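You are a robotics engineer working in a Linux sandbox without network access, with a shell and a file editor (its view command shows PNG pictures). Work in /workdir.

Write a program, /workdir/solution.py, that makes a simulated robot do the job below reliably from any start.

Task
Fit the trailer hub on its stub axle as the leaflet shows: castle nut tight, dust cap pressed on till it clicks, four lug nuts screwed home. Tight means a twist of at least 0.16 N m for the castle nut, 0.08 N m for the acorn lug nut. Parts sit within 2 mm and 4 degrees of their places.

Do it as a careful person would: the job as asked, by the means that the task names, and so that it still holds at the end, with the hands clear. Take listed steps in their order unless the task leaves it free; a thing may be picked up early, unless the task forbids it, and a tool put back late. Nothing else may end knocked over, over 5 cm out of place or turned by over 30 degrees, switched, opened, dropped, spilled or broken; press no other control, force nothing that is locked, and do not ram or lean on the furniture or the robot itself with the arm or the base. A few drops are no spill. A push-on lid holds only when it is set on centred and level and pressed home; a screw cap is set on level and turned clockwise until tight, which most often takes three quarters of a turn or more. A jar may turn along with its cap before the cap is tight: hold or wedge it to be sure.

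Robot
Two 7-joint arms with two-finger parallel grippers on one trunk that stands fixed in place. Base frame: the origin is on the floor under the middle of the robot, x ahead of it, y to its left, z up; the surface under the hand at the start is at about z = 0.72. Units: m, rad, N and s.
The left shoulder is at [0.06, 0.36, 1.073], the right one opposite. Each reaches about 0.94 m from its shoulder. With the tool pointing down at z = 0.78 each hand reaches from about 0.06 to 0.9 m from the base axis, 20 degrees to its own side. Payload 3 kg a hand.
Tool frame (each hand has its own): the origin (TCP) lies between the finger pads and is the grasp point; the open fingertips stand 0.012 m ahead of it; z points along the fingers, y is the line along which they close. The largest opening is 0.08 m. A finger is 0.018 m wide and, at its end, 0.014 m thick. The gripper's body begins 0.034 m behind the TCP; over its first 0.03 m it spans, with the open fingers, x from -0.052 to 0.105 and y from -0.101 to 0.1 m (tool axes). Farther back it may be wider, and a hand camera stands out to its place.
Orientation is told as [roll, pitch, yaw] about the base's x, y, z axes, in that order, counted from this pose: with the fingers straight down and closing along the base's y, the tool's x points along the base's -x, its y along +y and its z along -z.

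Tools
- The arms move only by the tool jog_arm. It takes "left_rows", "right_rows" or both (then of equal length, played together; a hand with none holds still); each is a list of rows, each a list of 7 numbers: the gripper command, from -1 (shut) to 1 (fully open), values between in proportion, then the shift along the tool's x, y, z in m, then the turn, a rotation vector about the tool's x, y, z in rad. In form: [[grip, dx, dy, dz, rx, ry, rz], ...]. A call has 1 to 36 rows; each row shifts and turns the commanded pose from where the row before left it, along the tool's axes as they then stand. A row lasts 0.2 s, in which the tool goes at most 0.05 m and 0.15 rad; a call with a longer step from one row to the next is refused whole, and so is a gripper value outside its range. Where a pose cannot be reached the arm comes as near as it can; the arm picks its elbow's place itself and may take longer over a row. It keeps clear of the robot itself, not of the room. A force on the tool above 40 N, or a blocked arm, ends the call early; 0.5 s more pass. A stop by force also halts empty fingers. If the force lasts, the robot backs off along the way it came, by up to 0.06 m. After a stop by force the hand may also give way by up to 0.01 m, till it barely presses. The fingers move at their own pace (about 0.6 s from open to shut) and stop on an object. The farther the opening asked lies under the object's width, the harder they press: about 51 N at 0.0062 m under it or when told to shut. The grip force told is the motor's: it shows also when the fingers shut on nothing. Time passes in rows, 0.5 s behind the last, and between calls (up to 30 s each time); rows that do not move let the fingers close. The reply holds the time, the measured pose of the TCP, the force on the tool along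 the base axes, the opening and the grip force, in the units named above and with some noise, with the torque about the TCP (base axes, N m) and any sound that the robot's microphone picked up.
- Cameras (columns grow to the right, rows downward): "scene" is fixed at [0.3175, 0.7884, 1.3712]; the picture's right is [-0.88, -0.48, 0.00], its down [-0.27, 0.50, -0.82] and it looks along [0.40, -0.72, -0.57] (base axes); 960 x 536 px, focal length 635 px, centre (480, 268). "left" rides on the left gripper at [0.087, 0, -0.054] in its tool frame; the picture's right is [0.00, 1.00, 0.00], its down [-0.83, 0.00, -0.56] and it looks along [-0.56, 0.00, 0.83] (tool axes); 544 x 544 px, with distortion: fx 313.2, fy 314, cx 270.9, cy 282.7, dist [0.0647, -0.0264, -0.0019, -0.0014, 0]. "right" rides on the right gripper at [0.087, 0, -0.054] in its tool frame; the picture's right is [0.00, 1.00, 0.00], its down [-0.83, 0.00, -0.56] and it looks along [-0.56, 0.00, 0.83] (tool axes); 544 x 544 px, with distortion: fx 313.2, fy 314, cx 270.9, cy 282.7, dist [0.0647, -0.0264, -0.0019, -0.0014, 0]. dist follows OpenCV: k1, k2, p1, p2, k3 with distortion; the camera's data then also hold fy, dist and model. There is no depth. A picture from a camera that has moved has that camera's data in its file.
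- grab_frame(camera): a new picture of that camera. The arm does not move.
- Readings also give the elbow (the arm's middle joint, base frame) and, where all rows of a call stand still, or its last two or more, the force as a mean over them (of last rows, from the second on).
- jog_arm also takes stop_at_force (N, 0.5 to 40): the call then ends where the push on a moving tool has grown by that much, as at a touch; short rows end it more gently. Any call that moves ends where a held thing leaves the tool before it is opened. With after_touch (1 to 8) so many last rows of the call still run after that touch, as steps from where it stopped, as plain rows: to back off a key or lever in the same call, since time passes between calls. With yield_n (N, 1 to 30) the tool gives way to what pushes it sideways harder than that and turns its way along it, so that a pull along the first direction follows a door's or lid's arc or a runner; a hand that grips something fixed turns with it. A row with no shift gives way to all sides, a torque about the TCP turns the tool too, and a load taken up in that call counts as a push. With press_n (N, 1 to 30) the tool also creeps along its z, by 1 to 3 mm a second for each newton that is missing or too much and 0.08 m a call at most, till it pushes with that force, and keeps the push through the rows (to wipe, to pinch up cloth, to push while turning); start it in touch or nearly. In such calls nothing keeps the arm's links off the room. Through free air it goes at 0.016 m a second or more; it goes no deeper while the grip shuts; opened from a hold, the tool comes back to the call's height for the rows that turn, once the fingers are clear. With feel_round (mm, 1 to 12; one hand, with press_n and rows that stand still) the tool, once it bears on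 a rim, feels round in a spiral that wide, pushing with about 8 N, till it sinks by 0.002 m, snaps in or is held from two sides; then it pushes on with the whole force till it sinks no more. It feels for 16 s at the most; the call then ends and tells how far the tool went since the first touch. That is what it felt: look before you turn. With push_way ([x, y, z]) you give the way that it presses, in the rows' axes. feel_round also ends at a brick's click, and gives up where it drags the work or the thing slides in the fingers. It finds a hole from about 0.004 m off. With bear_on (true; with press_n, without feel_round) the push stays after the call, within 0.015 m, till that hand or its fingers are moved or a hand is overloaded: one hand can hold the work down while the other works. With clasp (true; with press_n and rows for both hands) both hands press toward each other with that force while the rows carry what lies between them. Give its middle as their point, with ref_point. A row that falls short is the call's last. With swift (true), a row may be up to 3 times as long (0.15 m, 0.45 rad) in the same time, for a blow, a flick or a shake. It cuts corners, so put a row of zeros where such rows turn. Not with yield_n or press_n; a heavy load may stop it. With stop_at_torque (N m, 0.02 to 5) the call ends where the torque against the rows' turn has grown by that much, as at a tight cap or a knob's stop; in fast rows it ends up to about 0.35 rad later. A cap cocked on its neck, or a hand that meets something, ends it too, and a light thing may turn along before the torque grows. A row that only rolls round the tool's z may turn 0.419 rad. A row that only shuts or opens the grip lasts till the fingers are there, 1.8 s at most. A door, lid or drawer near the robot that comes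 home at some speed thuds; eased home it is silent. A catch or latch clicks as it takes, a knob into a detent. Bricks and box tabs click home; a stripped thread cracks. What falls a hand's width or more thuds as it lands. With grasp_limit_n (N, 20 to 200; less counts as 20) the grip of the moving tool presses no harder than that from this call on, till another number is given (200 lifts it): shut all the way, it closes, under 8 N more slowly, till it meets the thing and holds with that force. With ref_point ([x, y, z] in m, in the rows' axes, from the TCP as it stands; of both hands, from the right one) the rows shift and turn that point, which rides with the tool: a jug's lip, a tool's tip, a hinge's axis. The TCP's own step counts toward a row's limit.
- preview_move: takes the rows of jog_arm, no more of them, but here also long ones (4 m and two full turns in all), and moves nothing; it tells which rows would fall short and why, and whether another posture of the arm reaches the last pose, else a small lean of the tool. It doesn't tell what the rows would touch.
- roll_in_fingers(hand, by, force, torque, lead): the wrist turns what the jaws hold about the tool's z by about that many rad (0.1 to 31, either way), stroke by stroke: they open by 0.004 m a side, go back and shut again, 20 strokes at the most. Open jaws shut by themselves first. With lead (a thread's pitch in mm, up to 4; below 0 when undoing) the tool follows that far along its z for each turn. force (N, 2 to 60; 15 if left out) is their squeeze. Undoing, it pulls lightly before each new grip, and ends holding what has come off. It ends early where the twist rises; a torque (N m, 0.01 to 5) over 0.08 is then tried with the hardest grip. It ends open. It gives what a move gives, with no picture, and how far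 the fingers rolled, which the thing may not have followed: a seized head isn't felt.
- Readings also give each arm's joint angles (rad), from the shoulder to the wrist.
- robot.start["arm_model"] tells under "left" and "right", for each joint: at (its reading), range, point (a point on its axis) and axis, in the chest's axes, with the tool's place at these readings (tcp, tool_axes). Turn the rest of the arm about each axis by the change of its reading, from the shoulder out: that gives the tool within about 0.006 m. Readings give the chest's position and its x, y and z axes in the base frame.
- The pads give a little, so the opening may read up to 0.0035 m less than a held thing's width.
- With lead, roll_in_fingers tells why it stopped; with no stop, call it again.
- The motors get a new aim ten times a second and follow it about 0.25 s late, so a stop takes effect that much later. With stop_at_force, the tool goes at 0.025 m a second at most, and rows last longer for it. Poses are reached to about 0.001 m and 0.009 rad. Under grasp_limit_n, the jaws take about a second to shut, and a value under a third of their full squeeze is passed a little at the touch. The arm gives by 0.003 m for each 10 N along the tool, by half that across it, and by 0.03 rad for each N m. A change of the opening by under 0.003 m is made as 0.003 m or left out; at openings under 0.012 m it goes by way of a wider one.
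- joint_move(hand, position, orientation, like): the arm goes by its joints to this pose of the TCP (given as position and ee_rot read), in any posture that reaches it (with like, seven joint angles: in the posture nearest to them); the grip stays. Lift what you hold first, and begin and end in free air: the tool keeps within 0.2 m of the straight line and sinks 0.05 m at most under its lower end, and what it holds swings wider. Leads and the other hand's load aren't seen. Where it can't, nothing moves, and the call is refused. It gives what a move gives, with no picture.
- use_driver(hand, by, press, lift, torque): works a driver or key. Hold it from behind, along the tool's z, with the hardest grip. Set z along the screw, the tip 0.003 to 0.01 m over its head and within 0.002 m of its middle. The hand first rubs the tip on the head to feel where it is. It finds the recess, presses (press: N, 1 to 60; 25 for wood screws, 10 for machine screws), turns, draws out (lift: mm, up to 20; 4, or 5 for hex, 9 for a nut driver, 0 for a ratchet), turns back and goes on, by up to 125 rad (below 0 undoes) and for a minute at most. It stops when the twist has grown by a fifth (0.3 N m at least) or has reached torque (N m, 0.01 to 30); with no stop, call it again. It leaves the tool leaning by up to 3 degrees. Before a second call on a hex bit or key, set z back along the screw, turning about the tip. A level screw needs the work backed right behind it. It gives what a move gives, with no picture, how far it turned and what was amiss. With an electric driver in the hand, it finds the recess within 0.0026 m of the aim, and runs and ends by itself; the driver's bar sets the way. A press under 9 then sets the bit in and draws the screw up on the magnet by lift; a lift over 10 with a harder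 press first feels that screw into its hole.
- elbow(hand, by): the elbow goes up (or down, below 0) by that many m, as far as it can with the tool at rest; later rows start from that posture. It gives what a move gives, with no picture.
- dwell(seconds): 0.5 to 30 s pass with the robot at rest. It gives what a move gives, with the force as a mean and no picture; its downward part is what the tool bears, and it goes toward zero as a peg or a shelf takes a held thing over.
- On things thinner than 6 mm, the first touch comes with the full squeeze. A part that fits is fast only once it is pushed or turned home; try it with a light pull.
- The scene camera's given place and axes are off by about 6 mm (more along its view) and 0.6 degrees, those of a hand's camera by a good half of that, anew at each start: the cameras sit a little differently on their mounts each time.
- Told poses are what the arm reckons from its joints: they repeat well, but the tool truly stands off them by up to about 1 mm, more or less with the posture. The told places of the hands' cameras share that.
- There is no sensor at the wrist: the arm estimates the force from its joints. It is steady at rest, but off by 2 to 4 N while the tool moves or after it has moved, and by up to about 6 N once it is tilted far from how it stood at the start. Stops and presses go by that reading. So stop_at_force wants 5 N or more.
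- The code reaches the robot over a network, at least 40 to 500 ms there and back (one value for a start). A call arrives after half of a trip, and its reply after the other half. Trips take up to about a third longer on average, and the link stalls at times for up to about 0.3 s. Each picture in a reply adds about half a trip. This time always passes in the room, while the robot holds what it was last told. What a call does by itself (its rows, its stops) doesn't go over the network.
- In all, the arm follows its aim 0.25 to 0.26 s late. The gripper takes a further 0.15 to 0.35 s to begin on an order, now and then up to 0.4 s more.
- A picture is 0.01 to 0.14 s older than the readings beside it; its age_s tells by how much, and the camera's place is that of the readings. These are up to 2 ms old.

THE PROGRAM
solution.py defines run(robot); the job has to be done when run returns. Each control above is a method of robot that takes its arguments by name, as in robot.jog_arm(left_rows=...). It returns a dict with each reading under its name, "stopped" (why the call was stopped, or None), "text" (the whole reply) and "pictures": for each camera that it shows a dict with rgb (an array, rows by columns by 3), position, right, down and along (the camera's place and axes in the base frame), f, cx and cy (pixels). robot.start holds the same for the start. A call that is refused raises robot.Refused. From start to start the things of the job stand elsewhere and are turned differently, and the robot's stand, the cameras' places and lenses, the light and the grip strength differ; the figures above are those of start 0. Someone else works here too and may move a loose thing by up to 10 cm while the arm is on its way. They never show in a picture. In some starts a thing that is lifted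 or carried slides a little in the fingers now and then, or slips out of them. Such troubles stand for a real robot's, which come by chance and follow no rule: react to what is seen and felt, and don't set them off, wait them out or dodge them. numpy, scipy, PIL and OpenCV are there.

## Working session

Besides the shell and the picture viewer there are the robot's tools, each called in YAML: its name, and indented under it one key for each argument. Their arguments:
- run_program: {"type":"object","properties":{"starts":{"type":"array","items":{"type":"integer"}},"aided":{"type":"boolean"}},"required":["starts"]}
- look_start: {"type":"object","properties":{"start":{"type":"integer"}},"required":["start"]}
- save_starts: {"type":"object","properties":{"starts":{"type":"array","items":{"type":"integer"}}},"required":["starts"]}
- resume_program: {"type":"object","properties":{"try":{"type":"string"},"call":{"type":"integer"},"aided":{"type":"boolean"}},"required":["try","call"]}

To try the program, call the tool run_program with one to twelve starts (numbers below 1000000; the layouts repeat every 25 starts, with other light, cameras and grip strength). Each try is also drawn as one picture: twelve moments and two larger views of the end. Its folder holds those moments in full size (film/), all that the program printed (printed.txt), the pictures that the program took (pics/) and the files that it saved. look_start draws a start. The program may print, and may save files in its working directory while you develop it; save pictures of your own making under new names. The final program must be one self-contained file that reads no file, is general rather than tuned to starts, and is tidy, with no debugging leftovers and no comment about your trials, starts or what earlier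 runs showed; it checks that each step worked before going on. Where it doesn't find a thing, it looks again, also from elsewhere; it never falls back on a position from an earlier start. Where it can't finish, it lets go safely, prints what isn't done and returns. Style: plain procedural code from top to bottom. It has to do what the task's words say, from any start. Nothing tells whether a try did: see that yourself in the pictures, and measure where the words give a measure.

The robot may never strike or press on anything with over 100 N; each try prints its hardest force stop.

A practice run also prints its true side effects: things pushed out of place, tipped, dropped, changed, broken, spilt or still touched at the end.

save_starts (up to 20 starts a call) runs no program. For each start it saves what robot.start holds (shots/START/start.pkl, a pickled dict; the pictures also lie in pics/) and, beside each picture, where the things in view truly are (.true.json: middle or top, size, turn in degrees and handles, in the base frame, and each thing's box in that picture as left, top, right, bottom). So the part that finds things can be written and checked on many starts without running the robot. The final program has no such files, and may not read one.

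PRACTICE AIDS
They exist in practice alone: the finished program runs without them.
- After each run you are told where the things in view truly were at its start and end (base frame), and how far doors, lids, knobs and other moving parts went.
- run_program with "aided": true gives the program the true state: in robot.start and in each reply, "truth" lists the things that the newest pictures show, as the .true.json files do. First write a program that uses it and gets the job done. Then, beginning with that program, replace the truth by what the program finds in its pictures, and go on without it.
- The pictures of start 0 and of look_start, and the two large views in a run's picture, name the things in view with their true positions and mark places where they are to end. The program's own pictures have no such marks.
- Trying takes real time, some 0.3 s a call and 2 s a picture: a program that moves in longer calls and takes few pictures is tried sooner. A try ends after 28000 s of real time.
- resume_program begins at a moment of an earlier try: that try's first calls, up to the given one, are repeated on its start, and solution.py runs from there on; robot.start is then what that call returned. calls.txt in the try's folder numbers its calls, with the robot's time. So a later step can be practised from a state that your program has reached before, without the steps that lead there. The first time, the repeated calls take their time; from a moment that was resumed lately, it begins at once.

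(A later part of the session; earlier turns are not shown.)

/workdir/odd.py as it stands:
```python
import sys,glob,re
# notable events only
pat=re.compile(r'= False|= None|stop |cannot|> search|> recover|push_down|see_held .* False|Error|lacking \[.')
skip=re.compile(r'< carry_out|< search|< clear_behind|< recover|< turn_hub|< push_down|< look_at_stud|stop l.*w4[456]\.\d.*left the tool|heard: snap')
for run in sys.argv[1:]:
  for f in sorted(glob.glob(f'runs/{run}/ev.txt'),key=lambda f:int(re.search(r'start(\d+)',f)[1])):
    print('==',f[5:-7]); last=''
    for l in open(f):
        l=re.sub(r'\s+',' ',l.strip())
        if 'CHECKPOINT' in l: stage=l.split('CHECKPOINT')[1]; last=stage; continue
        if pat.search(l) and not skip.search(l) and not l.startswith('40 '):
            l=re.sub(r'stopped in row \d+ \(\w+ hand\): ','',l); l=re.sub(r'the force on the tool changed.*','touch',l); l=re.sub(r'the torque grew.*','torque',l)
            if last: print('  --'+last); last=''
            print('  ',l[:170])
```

View /workdir/runs/025_start137/film.png

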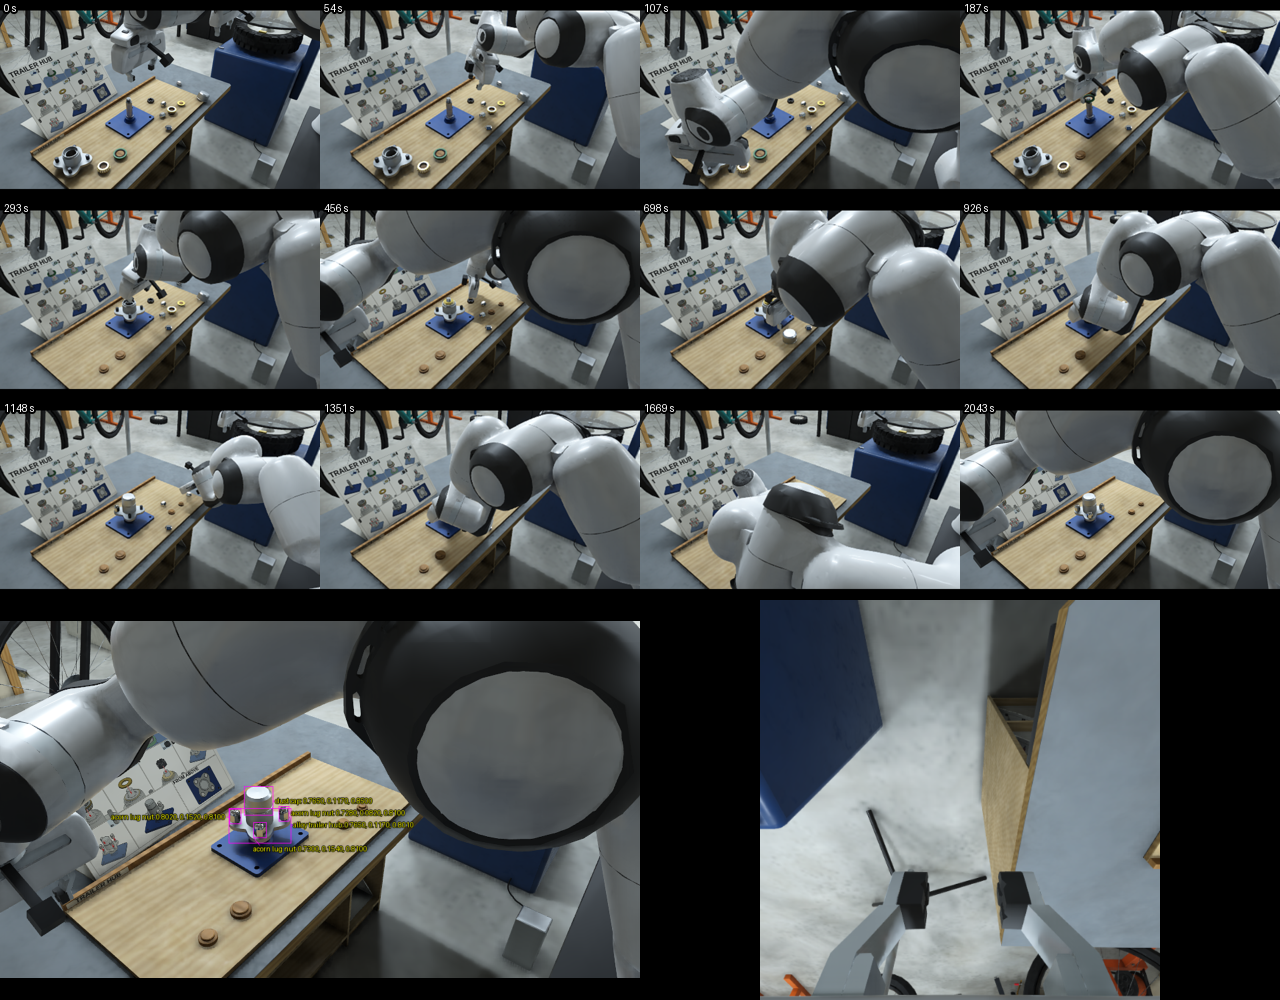

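```bash
cd /workdir && python odd.py '025_*' | cut -c1-150
```

```text
== 025_start127
   92 123s lacking ['castle nut'] 28 views
   92 123s > search None []
   144 219s lacking [] 16 views
  -- hub
   238 356s stop l (0.4,-0.1,96.4) goal (-0.2,-0.0,95.2) F [-0.5 -1.4 -3.5] w58.0 touch
  -- castle nut
   336 494s stop l (-3.3,-4.5,133.7) goal (-2.9,-5.0,132.6) F [ 1.2 -1.3 0.7] w29.5 touch
   367 591s stop l (-0.5,-0.6,129.4) goal (0.0,0.0,128.5) F [-1.4 -2.5 -1. ] w29.5 torque
   371 596s stop l (0.7,1.5,129.4) goal (0.0,0.0,129.2) F [1.7 1.4 1.2] w29.5 torque
  -- dust cap
   400 641s stop r (-134.0,-69.4,21.1) goal (-134.9,-69.9,20.0) F [ 0.5 1.3 -0.4] w57.0 the force on the tool change
   421 675s stop l (-94.6,-22.0,120.6) goal (-0.0,0.0,160.7) F [ 0.7 -0.7 -1.7] w40.9 the held thing left the tool;
   421 675s < bring_over L (0.0,0.0,155.5) 0.0000 = False
   421 675s < put_on_axle = False
   421 675s > recover L
   423 678s > search (-94.6,-22.0,120.6) []
   435 691s lacking [] 4 views
  -- lugs
   507 798s stop l (-41.6,40.8,86.0) goal (-41.8,40.2,81.2) F [ 1. -1.7 -0.3] w23.2 touch
   551 953s stop l (-35.3,40.2,83.3) goal (-38.1,36.8,83.8) F [ 2.3 -0.2 0. ] w20.5 torque
   555 958s stop l (-36.6,41.0,83.4) goal (-38.1,36.8,83.8) F [ 2.1 1.4 -1.1] w21.4 torque
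   606 1035s stop l (-38.9,39.0,91.9) goal (-39.4,39.3,87.4) F [ 1.1 1.1 -1.4] w23.6 touch
   612 1041s stop l (-38.7,39.3,93.7) goal (-38.3,38.2,87.4) F [ 0.4 0.9 -1.4] w23.2 touch
   619 1049s stop l (-40.1,40.4,85.0) goal (-40.4,40.4,81.4) F [ 2. -0.3 1.8] w23.2 touch
   674 1219s stop l (-37.1,38.6,83.8) goal (-38.2,36.7,83.8) F [ 0.4 -2.1 -1.6] w20.5 torque
   682 1234s stop l (-37.0,39.3,84.4) goal (-38.2,36.7,83.8) F [-0.3 -2.8 0.2] w20.5 torque
   686 1239s stop l (-35.6,41.3,84.3) goal (-38.2,36.7,83.8) F [ 2.5 2.8 -1.3] w20.8 torque
   762 1367s stop l (-39.9,40.3,84.5) goal (-39.2,40.2,80.6) F [1.5 0.1 0.3] w23.2 touch
   763 1369s stop l (-38.4,41.6,84.4) goal (-36.8,41.5,84.5) F [-1.6 -0.3 -0.5] w23.2
   766 1372s cannot l (-37.5,38.6,148.2)
   767 1372s cannot l (-37.5,38.6,148.2)
   768 1373s stop l (-54.2,75.6,157.6) goal (-85.1,520.8,248.0) F [-0.1 -0.5 -2. ] w80.0
   769 1375s stop l (-56.4,75.8,180.6) goal (-54.2,75.6,300.0) F [ 1.6 -1.8 -1.2] w80.0
   822 1552s stop l (-34.5,42.7,83.5) goal (-37.2,37.7,83.8) F [ 1.8 -2.1 -0.8] w22.3 torque
   830 1566s stop l (-37.2,38.9,84.4) goal (-37.2,37.7,83.8) F [ 0. -3.6 0.5] w20.5 torque
   834 1571s stop l (-34.7,41.2,83.7) goal (-37.2,37.7,83.8) F [1.2 0.1 0. ] w20.5 torque
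   910 1698s stop l (-154.6,110.6,44.5) goal (-154.9,110.4,56.0) F [-0.1 0. -1.8] w15.2 the held thing left the tool;
   910 1698s < pick_up = False
   910 1698s > recover L
   912 1701s > search (-154.6,110.6,44.5) []
   924 1713s lacking [] 4 views
   939 1738s stop l (-156.9,110.9,56.1) goal (-156.9,110.9,56.0) F [ 0.6 1.2 -2.8] w15.2 the held thing left the tool;
   939 1738s < pick_up = False
   939 1738s > recover L
   941 1741s > search (-156.9,110.9,56.1) []
   953 1754s lacking [] 4 views
   977 1791s stop l (-39.7,40.7,86.1) goal (-39.2,40.2,81.2) F [-0.2 0.1 0.5] w23.2 touch
   1028 1958s stop l (-37.5,38.5,83.6) goal (-36.9,38.0,83.8) F [ 0.5 -1.2 0. ] w20.5 torque
   1032 1965s stop l (-35.8,38.3,84.4) goal (-36.9,38.0,83.8) F [-0.2 -1.7 1.5] w20.5 torque
== 025_start130
   92 115s lacking ['castle nut'] 28 views
   92 115s > search None []
   144 210s lacking [] 16 views
  -- castle nut
   378 560s stop l (0.1,0.1,137.1) goal (-0.1,-0.1,131.1) F [ 0.9 -1.7 1.8] w29.3 touch
   384 566s stop l (0.8,0.7,137.7) goal (1.0,-0.1,131.1) F [-1.2 -1.2 1.3] w29.3 touch
   390 572s stop l (0.2,1.3,137.2) goal (0.5,0.9,131.1) F [ 0.1 -1.2 1.9] w29.3 touch
   396 579s stop l (-0.4,0.7,133.0) goal (-0.6,0.9,131.1) F [ 1.3 -0.9 1.2] w29.3 touch
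   427 674s stop l (-0.2,0.6,130.2) goal (0.0,0.0,128.5) F [ 1. -1.7 1.5] w29.3 torque
   431 678s stop l (-0.2,0.4,129.0) goal (0.0,0.0,129.2) F [ 1.6 -1. 1.9] w29.5 torque
  -- lugs
   513 783s stop l (-40.4,39.6,93.0) goal (-40.0,39.3,86.3) F [ 1.6 -0.1 0.2] w23.2 touch
   519 789s stop l (-38.6,38.6,94.4) goal (-39.0,38.3,86.3) F [ 2.5 -1.6 -0.6] w23.2 touch
   526 796s stop l (-41.2,41.1,84.5) goal (-41.1,40.4,80.3) F [ 1.6 -2.6 -0.5] w23.2 touch
   527 797s stop l (-42.6,40.2,84.1) goal (-38.7,41.8,84.5) F [ 2.4 -5.3 0.7] w23.2
   530 800s cannot l (-37.5,38.6,148.2)
   531 800s cannot l (-37.5,38.6,148.2)
   532 802s stop l (-59.5,69.1,134.3) goal (-85.1,420.2,248.0) F [ 1.5 -2. -1.5] w80.0
   533 803s stop l (-61.0,69.3,155.1) goal (-59.5,69.1,300.0) F [ 1.2 -2.1 -1.2] w80.0
   567 948s stop l (-37.1,37.2,82.9) goal (-39.2,35.6,83.8) F [ 1.9 -1.7 0.1] w20.6 torque
   571 955s stop l (-38.4,38.5,83.9) goal (-39.2,35.6,83.8) F [2.9 0.1 1.6] w20.7 torque
   662 1105s stop l (-40.2,39.1,84.3) goal (-39.9,39.4,80.2) F [ 2.5 0.8 -0.7] w23.4 touch
   663 1107s stop l (-41.1,39.5,83.8) goal (-37.5,40.8,84.3) F [ 1.5 -3.4 -0.4] w23.4
   666 1109s cannot l (-37.5,38.6,148.2)
   667 1109s cannot l (-37.5,38.6,148.2)
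   668 1111s stop l (-57.7,68.4,133.8) goal (-85.1,420.2,248.0) F [ 2. -1.5 -0.8] w79.8
   669 1112s stop l (-59.8,67.1,155.4) goal (-57.7,68.4,300.0) F [ 2.1 -1.5 -0.6] w79.8
   715 1274s stop l (-36.8,38.3,83.3) goal (-37.9,37.1,83.8) F [ 2.6 -1.5 0.4] w20.6 torque
   719 1279s stop l (-35.5,41.9,84.2) goal (-37.9,37.1,83.8) F [2.7 1. 0.9] w20.7 torque
   783 1365s stop l (-40.3,39.9,85.3) goal (-40.3,39.9,85.0) F [ 1. -0.4 0.1] w23.4 touch
   827 1520s stop l (-35.3,40.1,84.3) goal (-36.8,38.1,83.8) F [4.4 0.8 0.5] w20.6 torque
   831 1525s stop l (-35.4,41.3,83.9) goal (-36.8,38.1,83.8) F [5. 2.7 0. ] w20.8 torque
   907 1641s stop l (-39.7,39.6,85.2) goal (-40.0,39.6,81.1) F [ 0.3 0.7 -1.1] w23.4 touch
   908 1643s stop l (-39.6,40.3,84.8) goal (-37.5,41.0,85.2) F [ 0.7 -2.2 -3.8] w23.4
   911 1646s cannot l (-37.5,38.6,148.2)
   912 1646s cannot l (-37.5,38.6,148.2)
   913 1648s stop l (-57.0,68.2,135.9) goal (-85.1,420.2,248.0) F [ 1.8 -0.4 -0.5] w80.0
   914 1648s stop l (-58.8,67.7,156.6) goal (-57.0,68.2,300.0) F [ 1.5 -1.7 -1.4] w80.0
   956 1806s stop l (-35.7,39.5,83.7) goal (-37.2,37.7,83.8) F [ 3.6 -0.8 -0.4] w20.6 torque
   960 1810s stop l (-35.7,42.5,83.9) goal (-37.2,37.7,83.8) F [4.5 0.9 0.8] w20.8 torque
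== 025_start131
   92 121s lacking [] 28 views
  -- seal
   129 228s see_held seal False was (0.2,-0.0,2.1) up-0 fit (-4.9,0.0,2.6) up1 sh 0.03 0.03 0.02 0.02 0.03 0.02 0.02 sc-80 w46.4 TRUE in hand (0.1,-0.
   129 228s < pick_up = False
   129 228s > recover L
   130 228s see_held seal False was (0.2,-0.0,2.1) up-0 fit (-1.4,-0.0,0.8) up3 sh 0.03 0.03 0.03 0.02 0.03 0.02 0.02 sc-78 w46.4 TRUE in hand (0.1,-0
   131 228s see_held seal False was (0.2,-0.0,2.1) up-0 fit (-4.4,-0.0,2.3) up1 sh 0.03 0.03 0.02 0.03 0.03 0.02 0.02 sc-81 w46.4 TRUE in hand (0.1,-0
   133 232s > search (-105.1,164.9,48.2) []
   145 243s lacking [] 4 views
   164 267s see_held seal False was (-0.1,0.0,15.9) up-0 fit (-1.8,0.0,16.7) up36 sh 0.03 0.02 -0.02 0.00 0.02 0.11 -0.00 sc3 w44.3 TRUE in hand (103.
   164 267s < bring_over L (0.0,0.0,141.0) 0.0000 = False
   164 267s < put_on_axle = False
   164 267s > recover L
   165 267s see_held seal False was (-0.1,0.0,15.9) up-0 fit (0.6,-0.0,17.9) up36 sh 0.03 0.03 -0.01 -0.01 0.02 0.13 -0.01 sc29 w44.3 TRUE in hand (10
   166 267s see_held seal False was (-0.1,0.0,15.9) up-0 fit (1.3,-0.0,17.4) up36 sh 0.03 0.03 -0.01 -0.00 0.03 0.11 -0.00 sc3 w44.3 TRUE in hand (103
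   168 271s > search (-0.5,-0.2,156.7) []
   180 284s lacking [] 4 views
   195 305s stop l (-104.5,164.3,54.2) goal (-105.1,164.7,54.0) F [ 0.1 -0.2 -1.4] w43.6 the held thing left the tool;
   199 309s see_held seal False was (0.2,-0.0,7.5) up-0 fit (2.5,0.0,6.6) up20 sh 0.04 0.04 0.04 0.04 0.02 0.05 -0.00 sc-49 w43.2 TRUE in hand (104.2,
   199 309s < bring_over L (0.0,0.0,141.0) 0.0000 = False
   199 309s < put_on_axle = False
   199 309s > recover L
   200 309s see_held seal False was (0.2,-0.0,7.5) up-0 fit (3.7,0.0,12.0) up31 sh 0.04 0.04 0.04 0.05 0.02 0.08 -0.01 sc-13 w43.2 TRUE in hand (104.2
   201 309s see_held seal False was (0.2,-0.0,7.5) up-0 fit (2.5,-0.0,6.5) up19 sh 0.04 0.03 0.04 0.05 0.03 0.05 -0.02 sc-50 w43.2 TRUE in hand (104.2
   203 313s > search (-0.4,0.6,147.9) []
   215 328s lacking [] 4 views
   224 343s < inspect = None
   224 343s > search (-0.4,6.1,13.4) []
   236 355s lacking [] 4 views
  -- castle nut
   451 663s stop l (-0.1,-0.4,133.2) goal (-0.2,-0.3,131.5) F [ 1.3 -0.7 0.5] w29.5 touch
   482 757s stop l (0.6,1.4,129.5) goal (0.0,0.0,128.5) F [2.6 0.7 0. ] w29.5 torque
   486 761s stop l (-0.3,-0.8,129.5) goal (0.0,0.0,129.2) F [ 1.6 -0.7 0.4] w29.5 torque
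  -- lugs
   567 873s stop l (-40.9,40.7,85.7) goal (-40.6,41.2,81.4) F [-2.2 -0.1 -0.6] w23.4 touch
   568 875s stop l (-40.6,41.2,85.4) goal (-37.5,43.0,85.7) F [-0.3 -4.1 -0.8] w23.4
   571 877s cannot l (-37.5,38.6,148.2)
   572 877s cannot l (-37.5,38.6,148.2)
   573 879s stop l (-57.2,69.3,135.5) goal (-84.5,419.7,248.0) F [ 0.1 -1. -2.5] w79.6
   574 880s stop l (-59.4,69.3,156.2) goal (-57.2,69.3,300.0) F [ 0.4 -0.3 -2.1] w79.6
   638 1079s stop l (-37.0,40.0,83.0) goal (-37.6,37.3,83.8) F [ 1.9 -1.4 -1.4] w20.5 torque
   642 1084s stop l (-35.5,41.5,84.3) goal (-37.6,37.3,83.8) F [ 2.1 -0.7 -0.7] w20.9 torque
   739 1262s stop l (-38.9,40.6,93.7) goal (-38.8,41.0,88.5) F [-0.9 0.5 -2.1] w23.4 touch
   746 1270s stop l (-38.0,40.1,85.8) goal (-37.8,39.9,82.5) F [-1.6 -0.5 0.2] w23.4 touch
   747 1271s stop l (-38.5,40.0,85.5) goal (-35.2,41.3,85.8) F [-2.6 -0.9 -2.5] w23.4
   750 1274s cannot l (-37.5,38.6,148.2)
   751 1274s cannot l (-37.5,38.6,148.2)
   752 1276s stop l (-54.7,67.6,134.9) goal (-84.5,419.7,248.0) F [ 0. -1.1 -1.8] w79.9
   753 1277s stop l (-56.6,67.3,156.6) goal (-54.7,67.6,300.0) F [-1.3 -0.3 -2.5] w79.9
   821 1485s stop l (-35.2,40.6,83.8) goal (-36.6,38.3,83.8) F [ 3.8 -1.8 -1. ] w20.5 torque
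   825 1490s stop l (-35.5,42.2,84.2) goal (-36.6,38.3,83.8) F [1.8 0.4 0.6] w20.9 torque
   897 1599s stop l (-42.9,41.1,84.4) goal (-42.7,41.5,81.8) F [-0.3 -0.2 0. ] w23.4 touch
   955 1785s stop l (-35.9,40.3,84.2) goal (-38.0,37.0,83.8) F [ 0.1 0. -0.3] w20.5 torque
   959 1791s stop l (-38.3,38.7,84.1) goal (-38.0,37.0,83.8) F [-1.3 -0.7 0.4] w22.3 torque
   1097 2028s stop l (-39.3,40.2,85.5) goal (-38.9,40.7,82.3) F [ 0.6 -2.3 -0.4] w23.4 touch
   1098 2030s stop l (-38.8,40.8,85.5) goal (-36.4,42.1,85.5) F [-1. -3.7 -0.4] w23.4
   1101 2033s cannot l (-37.5,38.6,148.2)
   1102 2033s cannot l (-37.5,38.6,148.2)
   1103 2035s stop l (-56.2,69.4,135.0) goal (-84.5,419.7,248.0) F [-1. -1. -1.6] w79.9
   1104 2036s stop l (-57.8,68.4,156.7) goal (-56.2,69.4,300.0) F [-0.4 -0.9 -1.6] w79.9
   1164 2232s stop l (-32.6,43.9,83.9) goal (-36.5,38.4,83.8) F [ 1.8 -0.9 0.2] w20.9 torque
   1168 2237s stop l (-36.2,39.5,84.0) goal (-36.5,38.4,83.8) F [-1.8 -0.5 -1.2] w23.0 torque
== 025_start133
   92 106s lacking [] 28 views
  -- seal
   156 249s see_held seal False was (-0.4,-0.0,5.5) up-0 fit (-0.5,-0.0,5.8) up22 sh 0.03 0.03 0.05 0.04 0.03 0.06 0.01 sc-41 w44.2 TRUE in hand (103.
   156 249s < bring_over L (0.0,0.0,141.0) 0.0000 = False
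   156 249s < put_on_axle = False
   156 249s > recover L
   157 249s see_held seal False was (-0.4,-0.0,5.5) up-0 fit (-0.2,-0.0,12.0) up36 sh 0.03 0.03 0.04 0.01 0.03 0.11 0.01 sc5 w44.2 TRUE in hand (103.6
   158 249s see_held seal False was (-0.4,-0.0,5.5) up-0 fit (-1.0,-0.0,5.9) up23 sh 0.03 0.03 0.05 0.01 0.03 0.05 0.02 sc-42 w44.2 TRUE in hand (103.
   160 253s > search (-1.4,0.1,146.8) []
   172 266s lacking ['seal'] 4 views
   184 277s < is_seated seal = False
   184 277s > push_down L seal -1.5708
   200 300s < is_seated seal = False
   200 300s > push_down L seal 0.0000
   216 326s < is_seated seal = False
   216 326s > push_down L seal -2.3562
   232 351s < is_seated seal = False
   232 351s < bring_home = False cpu3
   241 362s < look_on_spindle = None
   241 362s > search None []
   293 425s lacking [] 16 views
  -- hub
   384 540s stop l (-0.0,0.3,97.8) goal (0.1,0.0,94.7) F [-1.2 -0.9 -4.4] w57.9 touch
  -- castle nut
   482 661s stop l (-0.4,0.3,132.6) goal (-0.1,-0.2,130.5) F [0. 0.4 1.7] w29.3 touch
   513 754s stop l (-1.3,-1.5,129.1) goal (0.0,0.0,128.5) F [-1.8 -1.1 0.7] w29.3 torque
   517 758s stop l (1.4,2.3,129.7) goal (0.0,0.0,129.2) F [ 2. -0.1 1.3] w29.4 torque
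  -- lugs
   598 860s stop l (-39.8,39.3,85.5) goal (-39.9,39.3,80.8) F [-0.3 -1.9 3.3] w23.4 touch
   645 1015s stop l (-34.7,41.6,83.7) goal (-36.6,38.3,83.8) F [ 0.6 -1.8 1.3] w20.5 torque
   649 1020s stop l (-34.8,43.1,84.8) goal (-36.6,38.3,83.8) F [ 2. -0.6 1.9] w21.1 torque
   702 1092s stop l (-38.8,40.8,85.7) goal (-39.2,40.5,81.6) F [-0.8 -3. 4. ] w23.4 touch
   742 1232s stop l (-33.9,41.0,83.4) goal (-35.5,39.3,83.8) F [ 0.1 -2.6 4.2] w20.6 torque
   746 1237s stop l (-33.3,44.7,83.5) goal (-35.5,39.3,83.8) F [-0.1 1.5 3.7] w20.6 torque
   794 1310s stop r (-154.6,-289.7,17.5) goal (-155.0,-290.0,16.8) F [ 1.5 0.8 -0.9] w28.9 the force on the tool change
   824 1352s stop l (-39.3,40.0,86.5) goal (-39.6,39.4,82.4) F [ 0.7 -3.1 3.7] w23.0 touch
   825 1353s stop l (-40.1,39.6,85.9) goal (-37.3,40.8,86.5) F [ 0.3 -4.2 2.5] w23.0
   828 1356s cannot l (-37.5,38.6,148.2)
   829 1356s cannot l (-37.5,38.6,148.2)
   830 1357s stop l (-57.1,65.5,138.0) goal (-85.7,420.3,248.0) F [ 1.1 -2.7 3.2] w80.0
   831 1358s stop l (-59.0,65.5,158.3) goal (-57.1,65.5,300.0) F [ 0.6 -3. 3.2] w80.0
   880 1518s stop l (-33.8,40.9,84.3) goal (-37.2,37.7,83.8) F [ 2. -0.7 2.5] w20.4 torque
   884 1524s stop l (-34.8,41.7,84.3) goal (-37.2,37.7,83.8) F [ 0.8 -1.2 3. ] w20.5 torque
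   953 1626s stop l (-105.2,-83.8,81.6) goal (-39.9,39.8,105.7) F [-0.2 -3.6 2.6] w0.0 the held thing left the tool;
   953 1626s < bring_over L (-36.0,35.9,105.5) -0.7843 = False
   953 1626s < set_nut_on_stud = False
   953 1626s > recover L
   955 1629s > search (-105.2,-83.8,81.6) []
   967 1642s lacking [] 4 views
   1042 1750s stop l (-40.2,38.4,84.9) goal (-39.8,39.4,81.0) F [ 1.1 -3. 3.5] w23.4 touch
   1043 1752s stop l (-39.9,39.3,84.8) goal (-37.5,40.8,84.9) F [ 0.1 -6.5 2.4] w23.4
   1046 1755s cannot l (-37.5,38.6,148.2)
   1047 1755s cannot l (-37.5,38.6,148.2)
   1048 1756s stop l (-57.3,67.5,135.8) goal (-85.7,420.3,248.0) F [ 1.4 -2.3 4.1] w80.0
   1049 1757s stop l (-58.9,67.3,155.9) goal (-57.3,67.5,300.0) F [ 0.9 -3.4 3.1] w80.0
   1098 1919s stop l (-34.9,41.4,83.9) goal (-37.1,37.8,83.8) F [1.5 0.3 3.5] w20.5 torque
   1102 1924s stop l (-35.4,41.0,84.2) goal (-37.1,37.8,83.8) F [ 2.1 -3.2 4.3] w21.5 torque
== 025_start137
   92 125s lacking [] 28 views
  -- hub
   186 287s stop l (-0.9,0.1,95.5) goal (-0.9,0.0,94.5) F [ 0.7 -0.1 -4.8] w58.0 touch
  -- outer bearing
   233 349s < is_seated outer bearing = False
   233 349s > push_down L outer bearing -1.5708
  -- washer
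   267 399s stop l (0.8,-0.4,133.1) goal (0.3,0.0,126.7) F [ 0.3 -0.6 0. ] w35.8 touch
   273 405s stop l (1.1,-0.4,132.7) goal (1.4,0.0,126.7) F [ 0.1 -0.2 0.7] w35.8 touch
   279 412s stop l (1.1,0.8,131.5) goal (0.8,1.0,126.7) F [ 0.2 -1.3 -0.5] w35.8 touch
  -- castle nut
   342 511s stop l (0.5,1.0,137.8) goal (0.3,0.4,131.2) F [0.3 0. 0.1] w29.3 touch
   348 518s stop l (1.1,0.6,138.6) goal (1.4,0.4,131.2) F [ 0. -0.5 -0.8] w29.3 touch
   354 524s stop l (0.4,1.3,137.1) goal (0.8,1.4,131.2) F [-0.4 0.1 -1. ] w29.3 touch
   360 531s stop l (-0.1,1.3,133.9) goal (-0.3,1.4,131.2) F [ 1.9 -0.2 1.4] w29.3 touch
   387 621s stop l (0.5,0.3,128.4) goal (0.0,0.0,128.5) F [ 0.1 2.8 -0.3] w29.3 torque
   391 628s stop l (0.8,0.1,129.8) goal (0.0,0.0,129.2) F [ 1.6 0.8 -0.2] w29.4 torque
  -- lugs
   520 839s stop l (-42.3,40.7,84.9) goal (-42.3,40.7,80.0) F [0.8 1.8 1.1] w23.2 touch
   575 1014s stop l (-35.3,39.4,84.3) goal (-37.4,37.5,83.8) F [0.4 0.8 0.4] w20.6 torque
   579 1019s stop l (-36.9,41.6,84.2) goal (-37.4,37.5,83.8) F [-2. 1.2 1.2] w22.7 torque
   587 1034s stop l (-37.2,38.4,84.2) goal (-37.4,37.5,83.8) F [-0.3 -3.2 1.9] w20.4 torque
   591 1039s stop l (-35.5,41.7,84.4) goal (-37.4,37.5,83.8) F [ 0.9 -1.9 2.5] w20.4 torque
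   669 1169s stop l (-39.5,39.7,84.5) goal (-39.2,40.3,80.4) F [-1.1 1.2 -0.5] w23.4 touch
   670 1171s stop l (-38.4,40.6,84.6) goal (-36.7,41.6,84.5) F [-1.3 -1. -0.7] w23.4
   673 1173s cannot l (-37.5,38.6,148.2)
   674 1173s cannot l (-37.5,38.6,148.2)
   675 1176s stop l (-54.8,72.7,146.6) goal (-85.8,470.4,248.0) F [-0.7 0.5 0.4] w79.8
   676 1176s stop l (-56.9,72.3,164.9) goal (-54.8,72.7,300.0) F [-0.2 0.8 0.3] w79.8
   733 1363s stop l (-36.5,39.3,83.6) goal (-36.2,38.7,83.8) F [ 1.5 -0.8 0.4] w20.4 torque
   737 1368s stop l (-33.8,42.3,84.0) goal (-36.2,38.7,83.8) F [0.9 1.2 1.1] w20.6 torque
   813 1499s stop l (-39.3,39.5,84.9) goal (-39.2,39.6,80.4) F [-1.2 0.1 1.5] w23.4 touch
   814 1501s stop l (-39.1,39.7,84.8) goal (-37.1,40.8,84.9) F [-2.5 -0.1 1.3] w23.4
   817 1503s cannot l (-37.5,38.6,148.2)
   818 1503s cannot l (-37.5,38.6,148.2)
   819 1506s stop l (-56.0,74.4,156.9) goal (-85.8,470.4,248.0) F [-0.1 1.1 0.4] w79.9
   820 1507s stop l (-57.6,73.5,179.6) goal (-56.0,74.4,300.0) F [ 0.2 0.5 -0.2] w79.9
   873 1686s stop l (-34.4,41.2,83.7) goal (-37.1,37.8,83.8) F [0.9 1.4 0.7] w20.6 torque
   877 1691s stop l (-36.9,40.2,83.8) goal (-37.1,37.8,83.8) F [ 2.7 -0.3 0.1] w21.6 torque
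   949 1797s stop l (-39.8,39.8,85.8) goal (-40.0,39.8,81.5) F [-0.3 1.1 1. ] w23.5 touch
   1015 1992s stop l (-35.1,39.9,83.5) goal (-36.3,38.5,83.8) F [0.6 1.2 0.2] w20.4 torque
   1019 1997s stop l (-34.1,42.6,84.3) goal (-36.3,38.5,83.8) F [2. 1.5 0.2] w20.6 torque
== 025_start138
   92 118s lacking [] 28 views
  -- hub
   208 310s stop l (0.7,-0.2,96.2) goal (0.6,0.0,93.8) F [-0.6 -1.1 -5.8] w58.0 touch
  -- castle nut
   330 481s stop l (-0.2,0.1,138.2) goal (-0.1,-0.1,132.5) F [-1.4 -0.2 0.6] w29.4 touch
   336 486s stop l (0.9,-1.0,138.8) goal (1.0,-0.1,132.5) F [-0.4 -0.2 0.3] w29.4 touch
   342 492s stop l (0.0,0.3,138.3) goal (0.5,0.8,132.5) F [ 0.5 -0.9 0.5] w29.4 touch
   348 498s stop l (-0.3,0.2,137.9) goal (-0.6,0.8,132.5) F [ 0.9 -1.1 -0.4] w29.4 touch
   354 504s stop l (-0.7,-0.8,133.5) goal (-1.2,-0.1,132.5) F [ 1.5 -0.7 0.3] w29.4 touch
   377 580s stop l (-0.1,-0.4,129.6) goal (0.0,0.0,128.5) F [2.6 0.2 0. ] w29.4 torque
   389 612s stop l (-0.1,0.0,129.2) goal (0.0,0.0,128.5) F [ 0.1 -0.8 -0.3] w29.4 torque
   393 618s stop l (0.9,0.0,129.5) goal (0.0,0.0,129.2) F [ 3. -1. -0.6] w29.4 torque
  -- dust cap
   422 659s stop r (-36.1,-130.6,20.8) goal (-35.5,-130.4,19.8) F [ 1.2 -0.6 0.3] w57.4 the force on the tool change
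  -- lugs
   498 767s stop l (-39.6,39.4,85.2) goal (-39.8,39.8,81.0) F [1.2 0.7 2.5] w23.5 touch
   556 942s stop l (-36.3,39.2,83.8) goal (-37.5,37.4,83.8) F [ 1.3 -1.1 0.8] w20.7 torque
   560 947s stop l (-35.0,41.8,83.8) goal (-37.5,37.4,83.8) F [0.6 4.1 0. ] w20.7 torque
   636 1067s stop l (-40.2,39.1,84.2) goal (-39.5,39.4,81.4) F [0. 1.4 2. ] w23.5 touch
   691 1239s stop l (-34.1,42.5,84.0) goal (-37.0,38.0,83.8) F [-0.8 1.4 1. ] w20.7 torque
   695 1244s stop l (-37.2,39.3,83.7) goal (-37.0,38.0,83.8) F [-0.6 -0.4 0.8] w22.4 torque
   771 1359s stop l (-40.0,39.4,85.1) goal (-39.5,39.8,81.4) F [-0.8 0.8 2.1] w23.5 touch
   772 1361s stop l (-38.6,40.8,84.9) goal (-37.1,41.2,85.1) F [-1.6 -1.5 0.2] w23.5
   775 1363s cannot l (-37.5,38.6,148.2)
   776 1363s cannot l (-37.5,38.6,148.2)
   777 1365s stop l (-54.9,72.5,146.6) goal (-85.4,470.0,248.0) F [0.8 0.1 2.9] w80.1
   778 1366s stop l (-56.8,72.5,165.7) goal (-54.9,72.5,300.0) F [0.9 0.5 1.7] w80.1
   835 1544s stop l (-32.7,43.3,84.0) goal (-36.6,38.3,83.8) F [3.3 4. 0.4] w20.7 torque
   839 1549s stop l (-36.8,39.0,83.6) goal (-36.6,38.3,83.8) F [ 0. -0.3 0.3] w22.7 torque
   915 1664s stop l (-39.6,40.1,84.5) goal (-39.4,40.1,80.2) F [0.1 1.4 1.6] w23.5 touch
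   916 1666s stop l (-39.6,40.3,83.8) goal (-36.9,41.5,84.5) F [ 1.5 -1.6 4.2] w23.5
   919 1669s cannot l (-37.5,38.6,148.2)
   920 1669s cannot l (-37.5,38.6,148.2)
   921 1671s stop l (-56.1,72.3,145.9) goal (-85.4,470.0,248.0) F [1.7 1.2 1.4] w80.1
   922 1671s stop l (-57.9,71.7,163.8) goal (-56.1,72.3,300.0) F [0. 1. 2.2] w80.1
   986 1863s stop l (-36.3,37.8,83.4) goal (-37.2,37.7,83.8) F [1.9 0.4 0.2] w20.7 torque
   990 1868s stop l (-34.9,42.1,84.3) goal (-37.2,37.7,83.8) F [2.7 0.9 0.6] w20.7 torque
== 025_start141
   92 161s lacking [] 28 views
  -- seal
   132 275s see_held seal False was (-0.3,-0.0,6.6) up-0 fit (1.3,0.0,9.4) up31 sh 0.05 0.04 0.03 0.03 0.03 0.08 0.04 sc-13 w46.0 TRUE in hand (-1.7,0
   132 275s < bring_over L (0.0,0.0,141.0) 0.0000 = False
   132 275s < put_on_axle = False
   132 275s > recover L
   133 275s see_held seal False was (-0.3,-0.0,6.6) up-0 fit (2.5,0.0,9.4) up30 sh 0.04 0.04 0.05 0.05 0.05 0.07 0.04 sc-26 w46.0 TRUE in hand (-0.7,-
   134 275s see_held seal False was (-0.3,-0.0,6.6) up-0 fit (1.6,-0.0,9.8) up30 sh 0.04 0.04 0.03 0.04 0.03 0.06 0.03 sc-36 w46.0 TRUE in hand (-0.7,
   136 282s > search (-0.4,-0.0,147.3) []
   148 298s lacking ['seal'] 4 views
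  -- castle nut
   334 643s stop l (0.3,-0.8,133.6) goal (0.0,-0.1,132.0) F [ 0.4 -1.7 2. ] w29.4 touch
   365 747s stop l (0.9,0.7,129.3) goal (0.0,0.0,128.5) F [1.2 0.4 0.7] w29.4 torque
   369 753s stop l (-0.9,-2.0,129.4) goal (0.0,0.0,129.2) F [-0.2 -1.2 0.6] w29.4 torque
  -- lugs
   450 904s stop l (-39.1,41.2,85.3) goal (-39.4,40.4,80.5) F [-0.8 -2.1 1.9] w23.4 touch
   451 906s stop l (-38.0,41.8,85.3) goal (-36.9,41.8,85.3) F [-0.9 -2.6 1.2] w23.4
   454 909s cannot l (-37.5,38.6,148.2)
   455 909s cannot l (-37.5,38.6,148.2)
   456 912s stop l (-54.0,72.8,146.6) goal (-84.3,469.4,248.0) F [ 1.1 -0.9 0.1] w80.1
   457 913s stop l (-55.6,72.6,164.8) goal (-54.0,72.8,300.0) F [-0.4 -0.6 2. ] w80.1
   517 1129s stop l (-33.8,42.3,83.9) goal (-35.7,39.2,83.8) F [2.4 0.5 0.2] w20.5 torque
   521 1136s stop l (-35.1,41.1,84.1) goal (-35.7,39.2,83.8) F [1.4 1.1 0.1] w21.8 torque
   593 1276s stop l (-39.6,39.9,84.6) goal (-39.6,40.0,80.7) F [ 0.5 -0.5 0.8] w23.4 touch
   648 1473s stop l (-35.8,39.6,83.5) goal (-36.9,38.0,83.8) F [ 1.4 -4.8 -0.3] w20.5 torque
   652 1480s stop l (-35.4,43.5,84.5) goal (-36.9,38.0,83.8) F [ 2.1 -0.4 0.5] w20.8 torque
   728 1638s stop l (-40.1,39.8,84.2) goal (-39.7,40.1,80.3) F [ 1.1 -1.5 1.4] w23.4 touch
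   786 1834s stop l (-36.8,38.5,83.8) goal (-37.1,37.8,83.8) F [ 0.8 -0.6 1.5] w20.5 torque
   790 1840s stop l (-34.5,41.8,83.9) goal (-37.1,37.8,83.8) F [1.4 0.1 1.3] w20.5 torque
   866 2002s stop l (-39.7,39.4,85.0) goal (-39.9,39.7,81.4) F [ 1.2 -0.1 0.2] w23.4 touch
   867 2004s stop l (-39.3,40.0,84.9) goal (-37.5,41.1,85.0) F [-1.7 -4.3 0.4] w23.4
   870 2007s cannot l (-37.5,38.6,148.2)
   871 2007s cannot l (-37.5,38.6,148.2)
   872 2010s stop l (-54.4,70.1,136.5) goal (-84.3,469.4,248.0) F [-0.4 -1.5 -2. ] w79.8
   873 2012s stop l (-56.6,69.2,157.4) goal (-54.4,70.1,300.0) F [ 1.5 -0.6 -1.5] w79.8
   922 2199s stop l (-34.7,41.3,83.5) goal (-37.6,37.3,83.8) F [ 1.3 0.1 -0.6] w21.3 torque
   926 2206s stop l (-38.6,38.4,84.1) goal (-37.6,37.3,83.8) F [ 0.5 -4.1 1.3] w22.9 torque
== 025_start143
   92 146s lacking [] 28 views
  -- hub
   230 434s stop l (0.2,0.3,96.0) goal (0.4,-0.0,93.9) F [ 1.8 0.2 -4.7] w57.8 touch
  -- castle nut
   376 688s stop l (-0.2,-0.1,133.4) goal (-0.2,-0.3,131.7) F [2. 0.5 1.1] w29.3 touch
   403 784s stop l (0.9,0.1,128.8) goal (0.0,0.0,128.5) F [0.9 0.3 1.3] w29.3 torque
   407 792s stop l (-0.4,-0.8,129.6) goal (0.0,0.0,129.2) F [ 3.6 -1.4 1. ] w29.5 torque
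  -- lugs
   487 928s stop l (-41.5,37.5,86.1) goal (-41.6,37.4,86.6) F [-0.7 2.2 -1.9] w23.5 touch
   534 1102s stop l (-37.0,38.9,84.0) goal (-38.9,36.0,83.8) F [1.4 0.7 0.6] w20.6 torque
   538 1108s stop l (-37.8,40.2,84.1) goal (-38.9,36.0,83.8) F [-1.6 3.6 0.9] w22.1 torque
   590 1196s stop l (-41.1,39.5,85.2) goal (-41.0,39.5,81.1) F [-0.5 2.3 1.5] w23.5 touch
   637 1372s stop l (-35.2,40.0,84.5) goal (-37.6,37.3,83.8) F [0.8 2.7 0.1] w20.6 torque
   641 1377s stop l (-36.6,39.8,83.7) goal (-37.6,37.3,83.8) F [-0.7 5.6 1.4] w21.4 torque
   713 1494s stop l (-39.1,40.4,85.7) goal (-40.0,40.0,81.2) F [-0.9 2.2 0.7] w23.5 touch
   760 1669s stop l (-36.1,38.6,84.2) goal (-36.2,38.7,83.8) F [-0.7 2.7 0.6] w20.4 torque
   764 1675s stop l (-34.7,41.5,83.3) goal (-36.2,38.7,83.8) F [0.7 4. 1.3] w20.6 torque
   836 1792s stop l (-40.2,39.4,85.5) goal (-39.9,39.3,80.9) F [-2.4 2. 0.6] w23.5 touch
   883 1969s stop l (-36.8,38.0,83.9) goal (-37.3,37.6,83.8) F [-0.6 1.6 1.1] w20.4 torque
   887 1977s stop l (-36.6,38.6,83.6) goal (-37.3,37.6,83.8) F [-0.3 0.7 0.5] w20.6 torque
```

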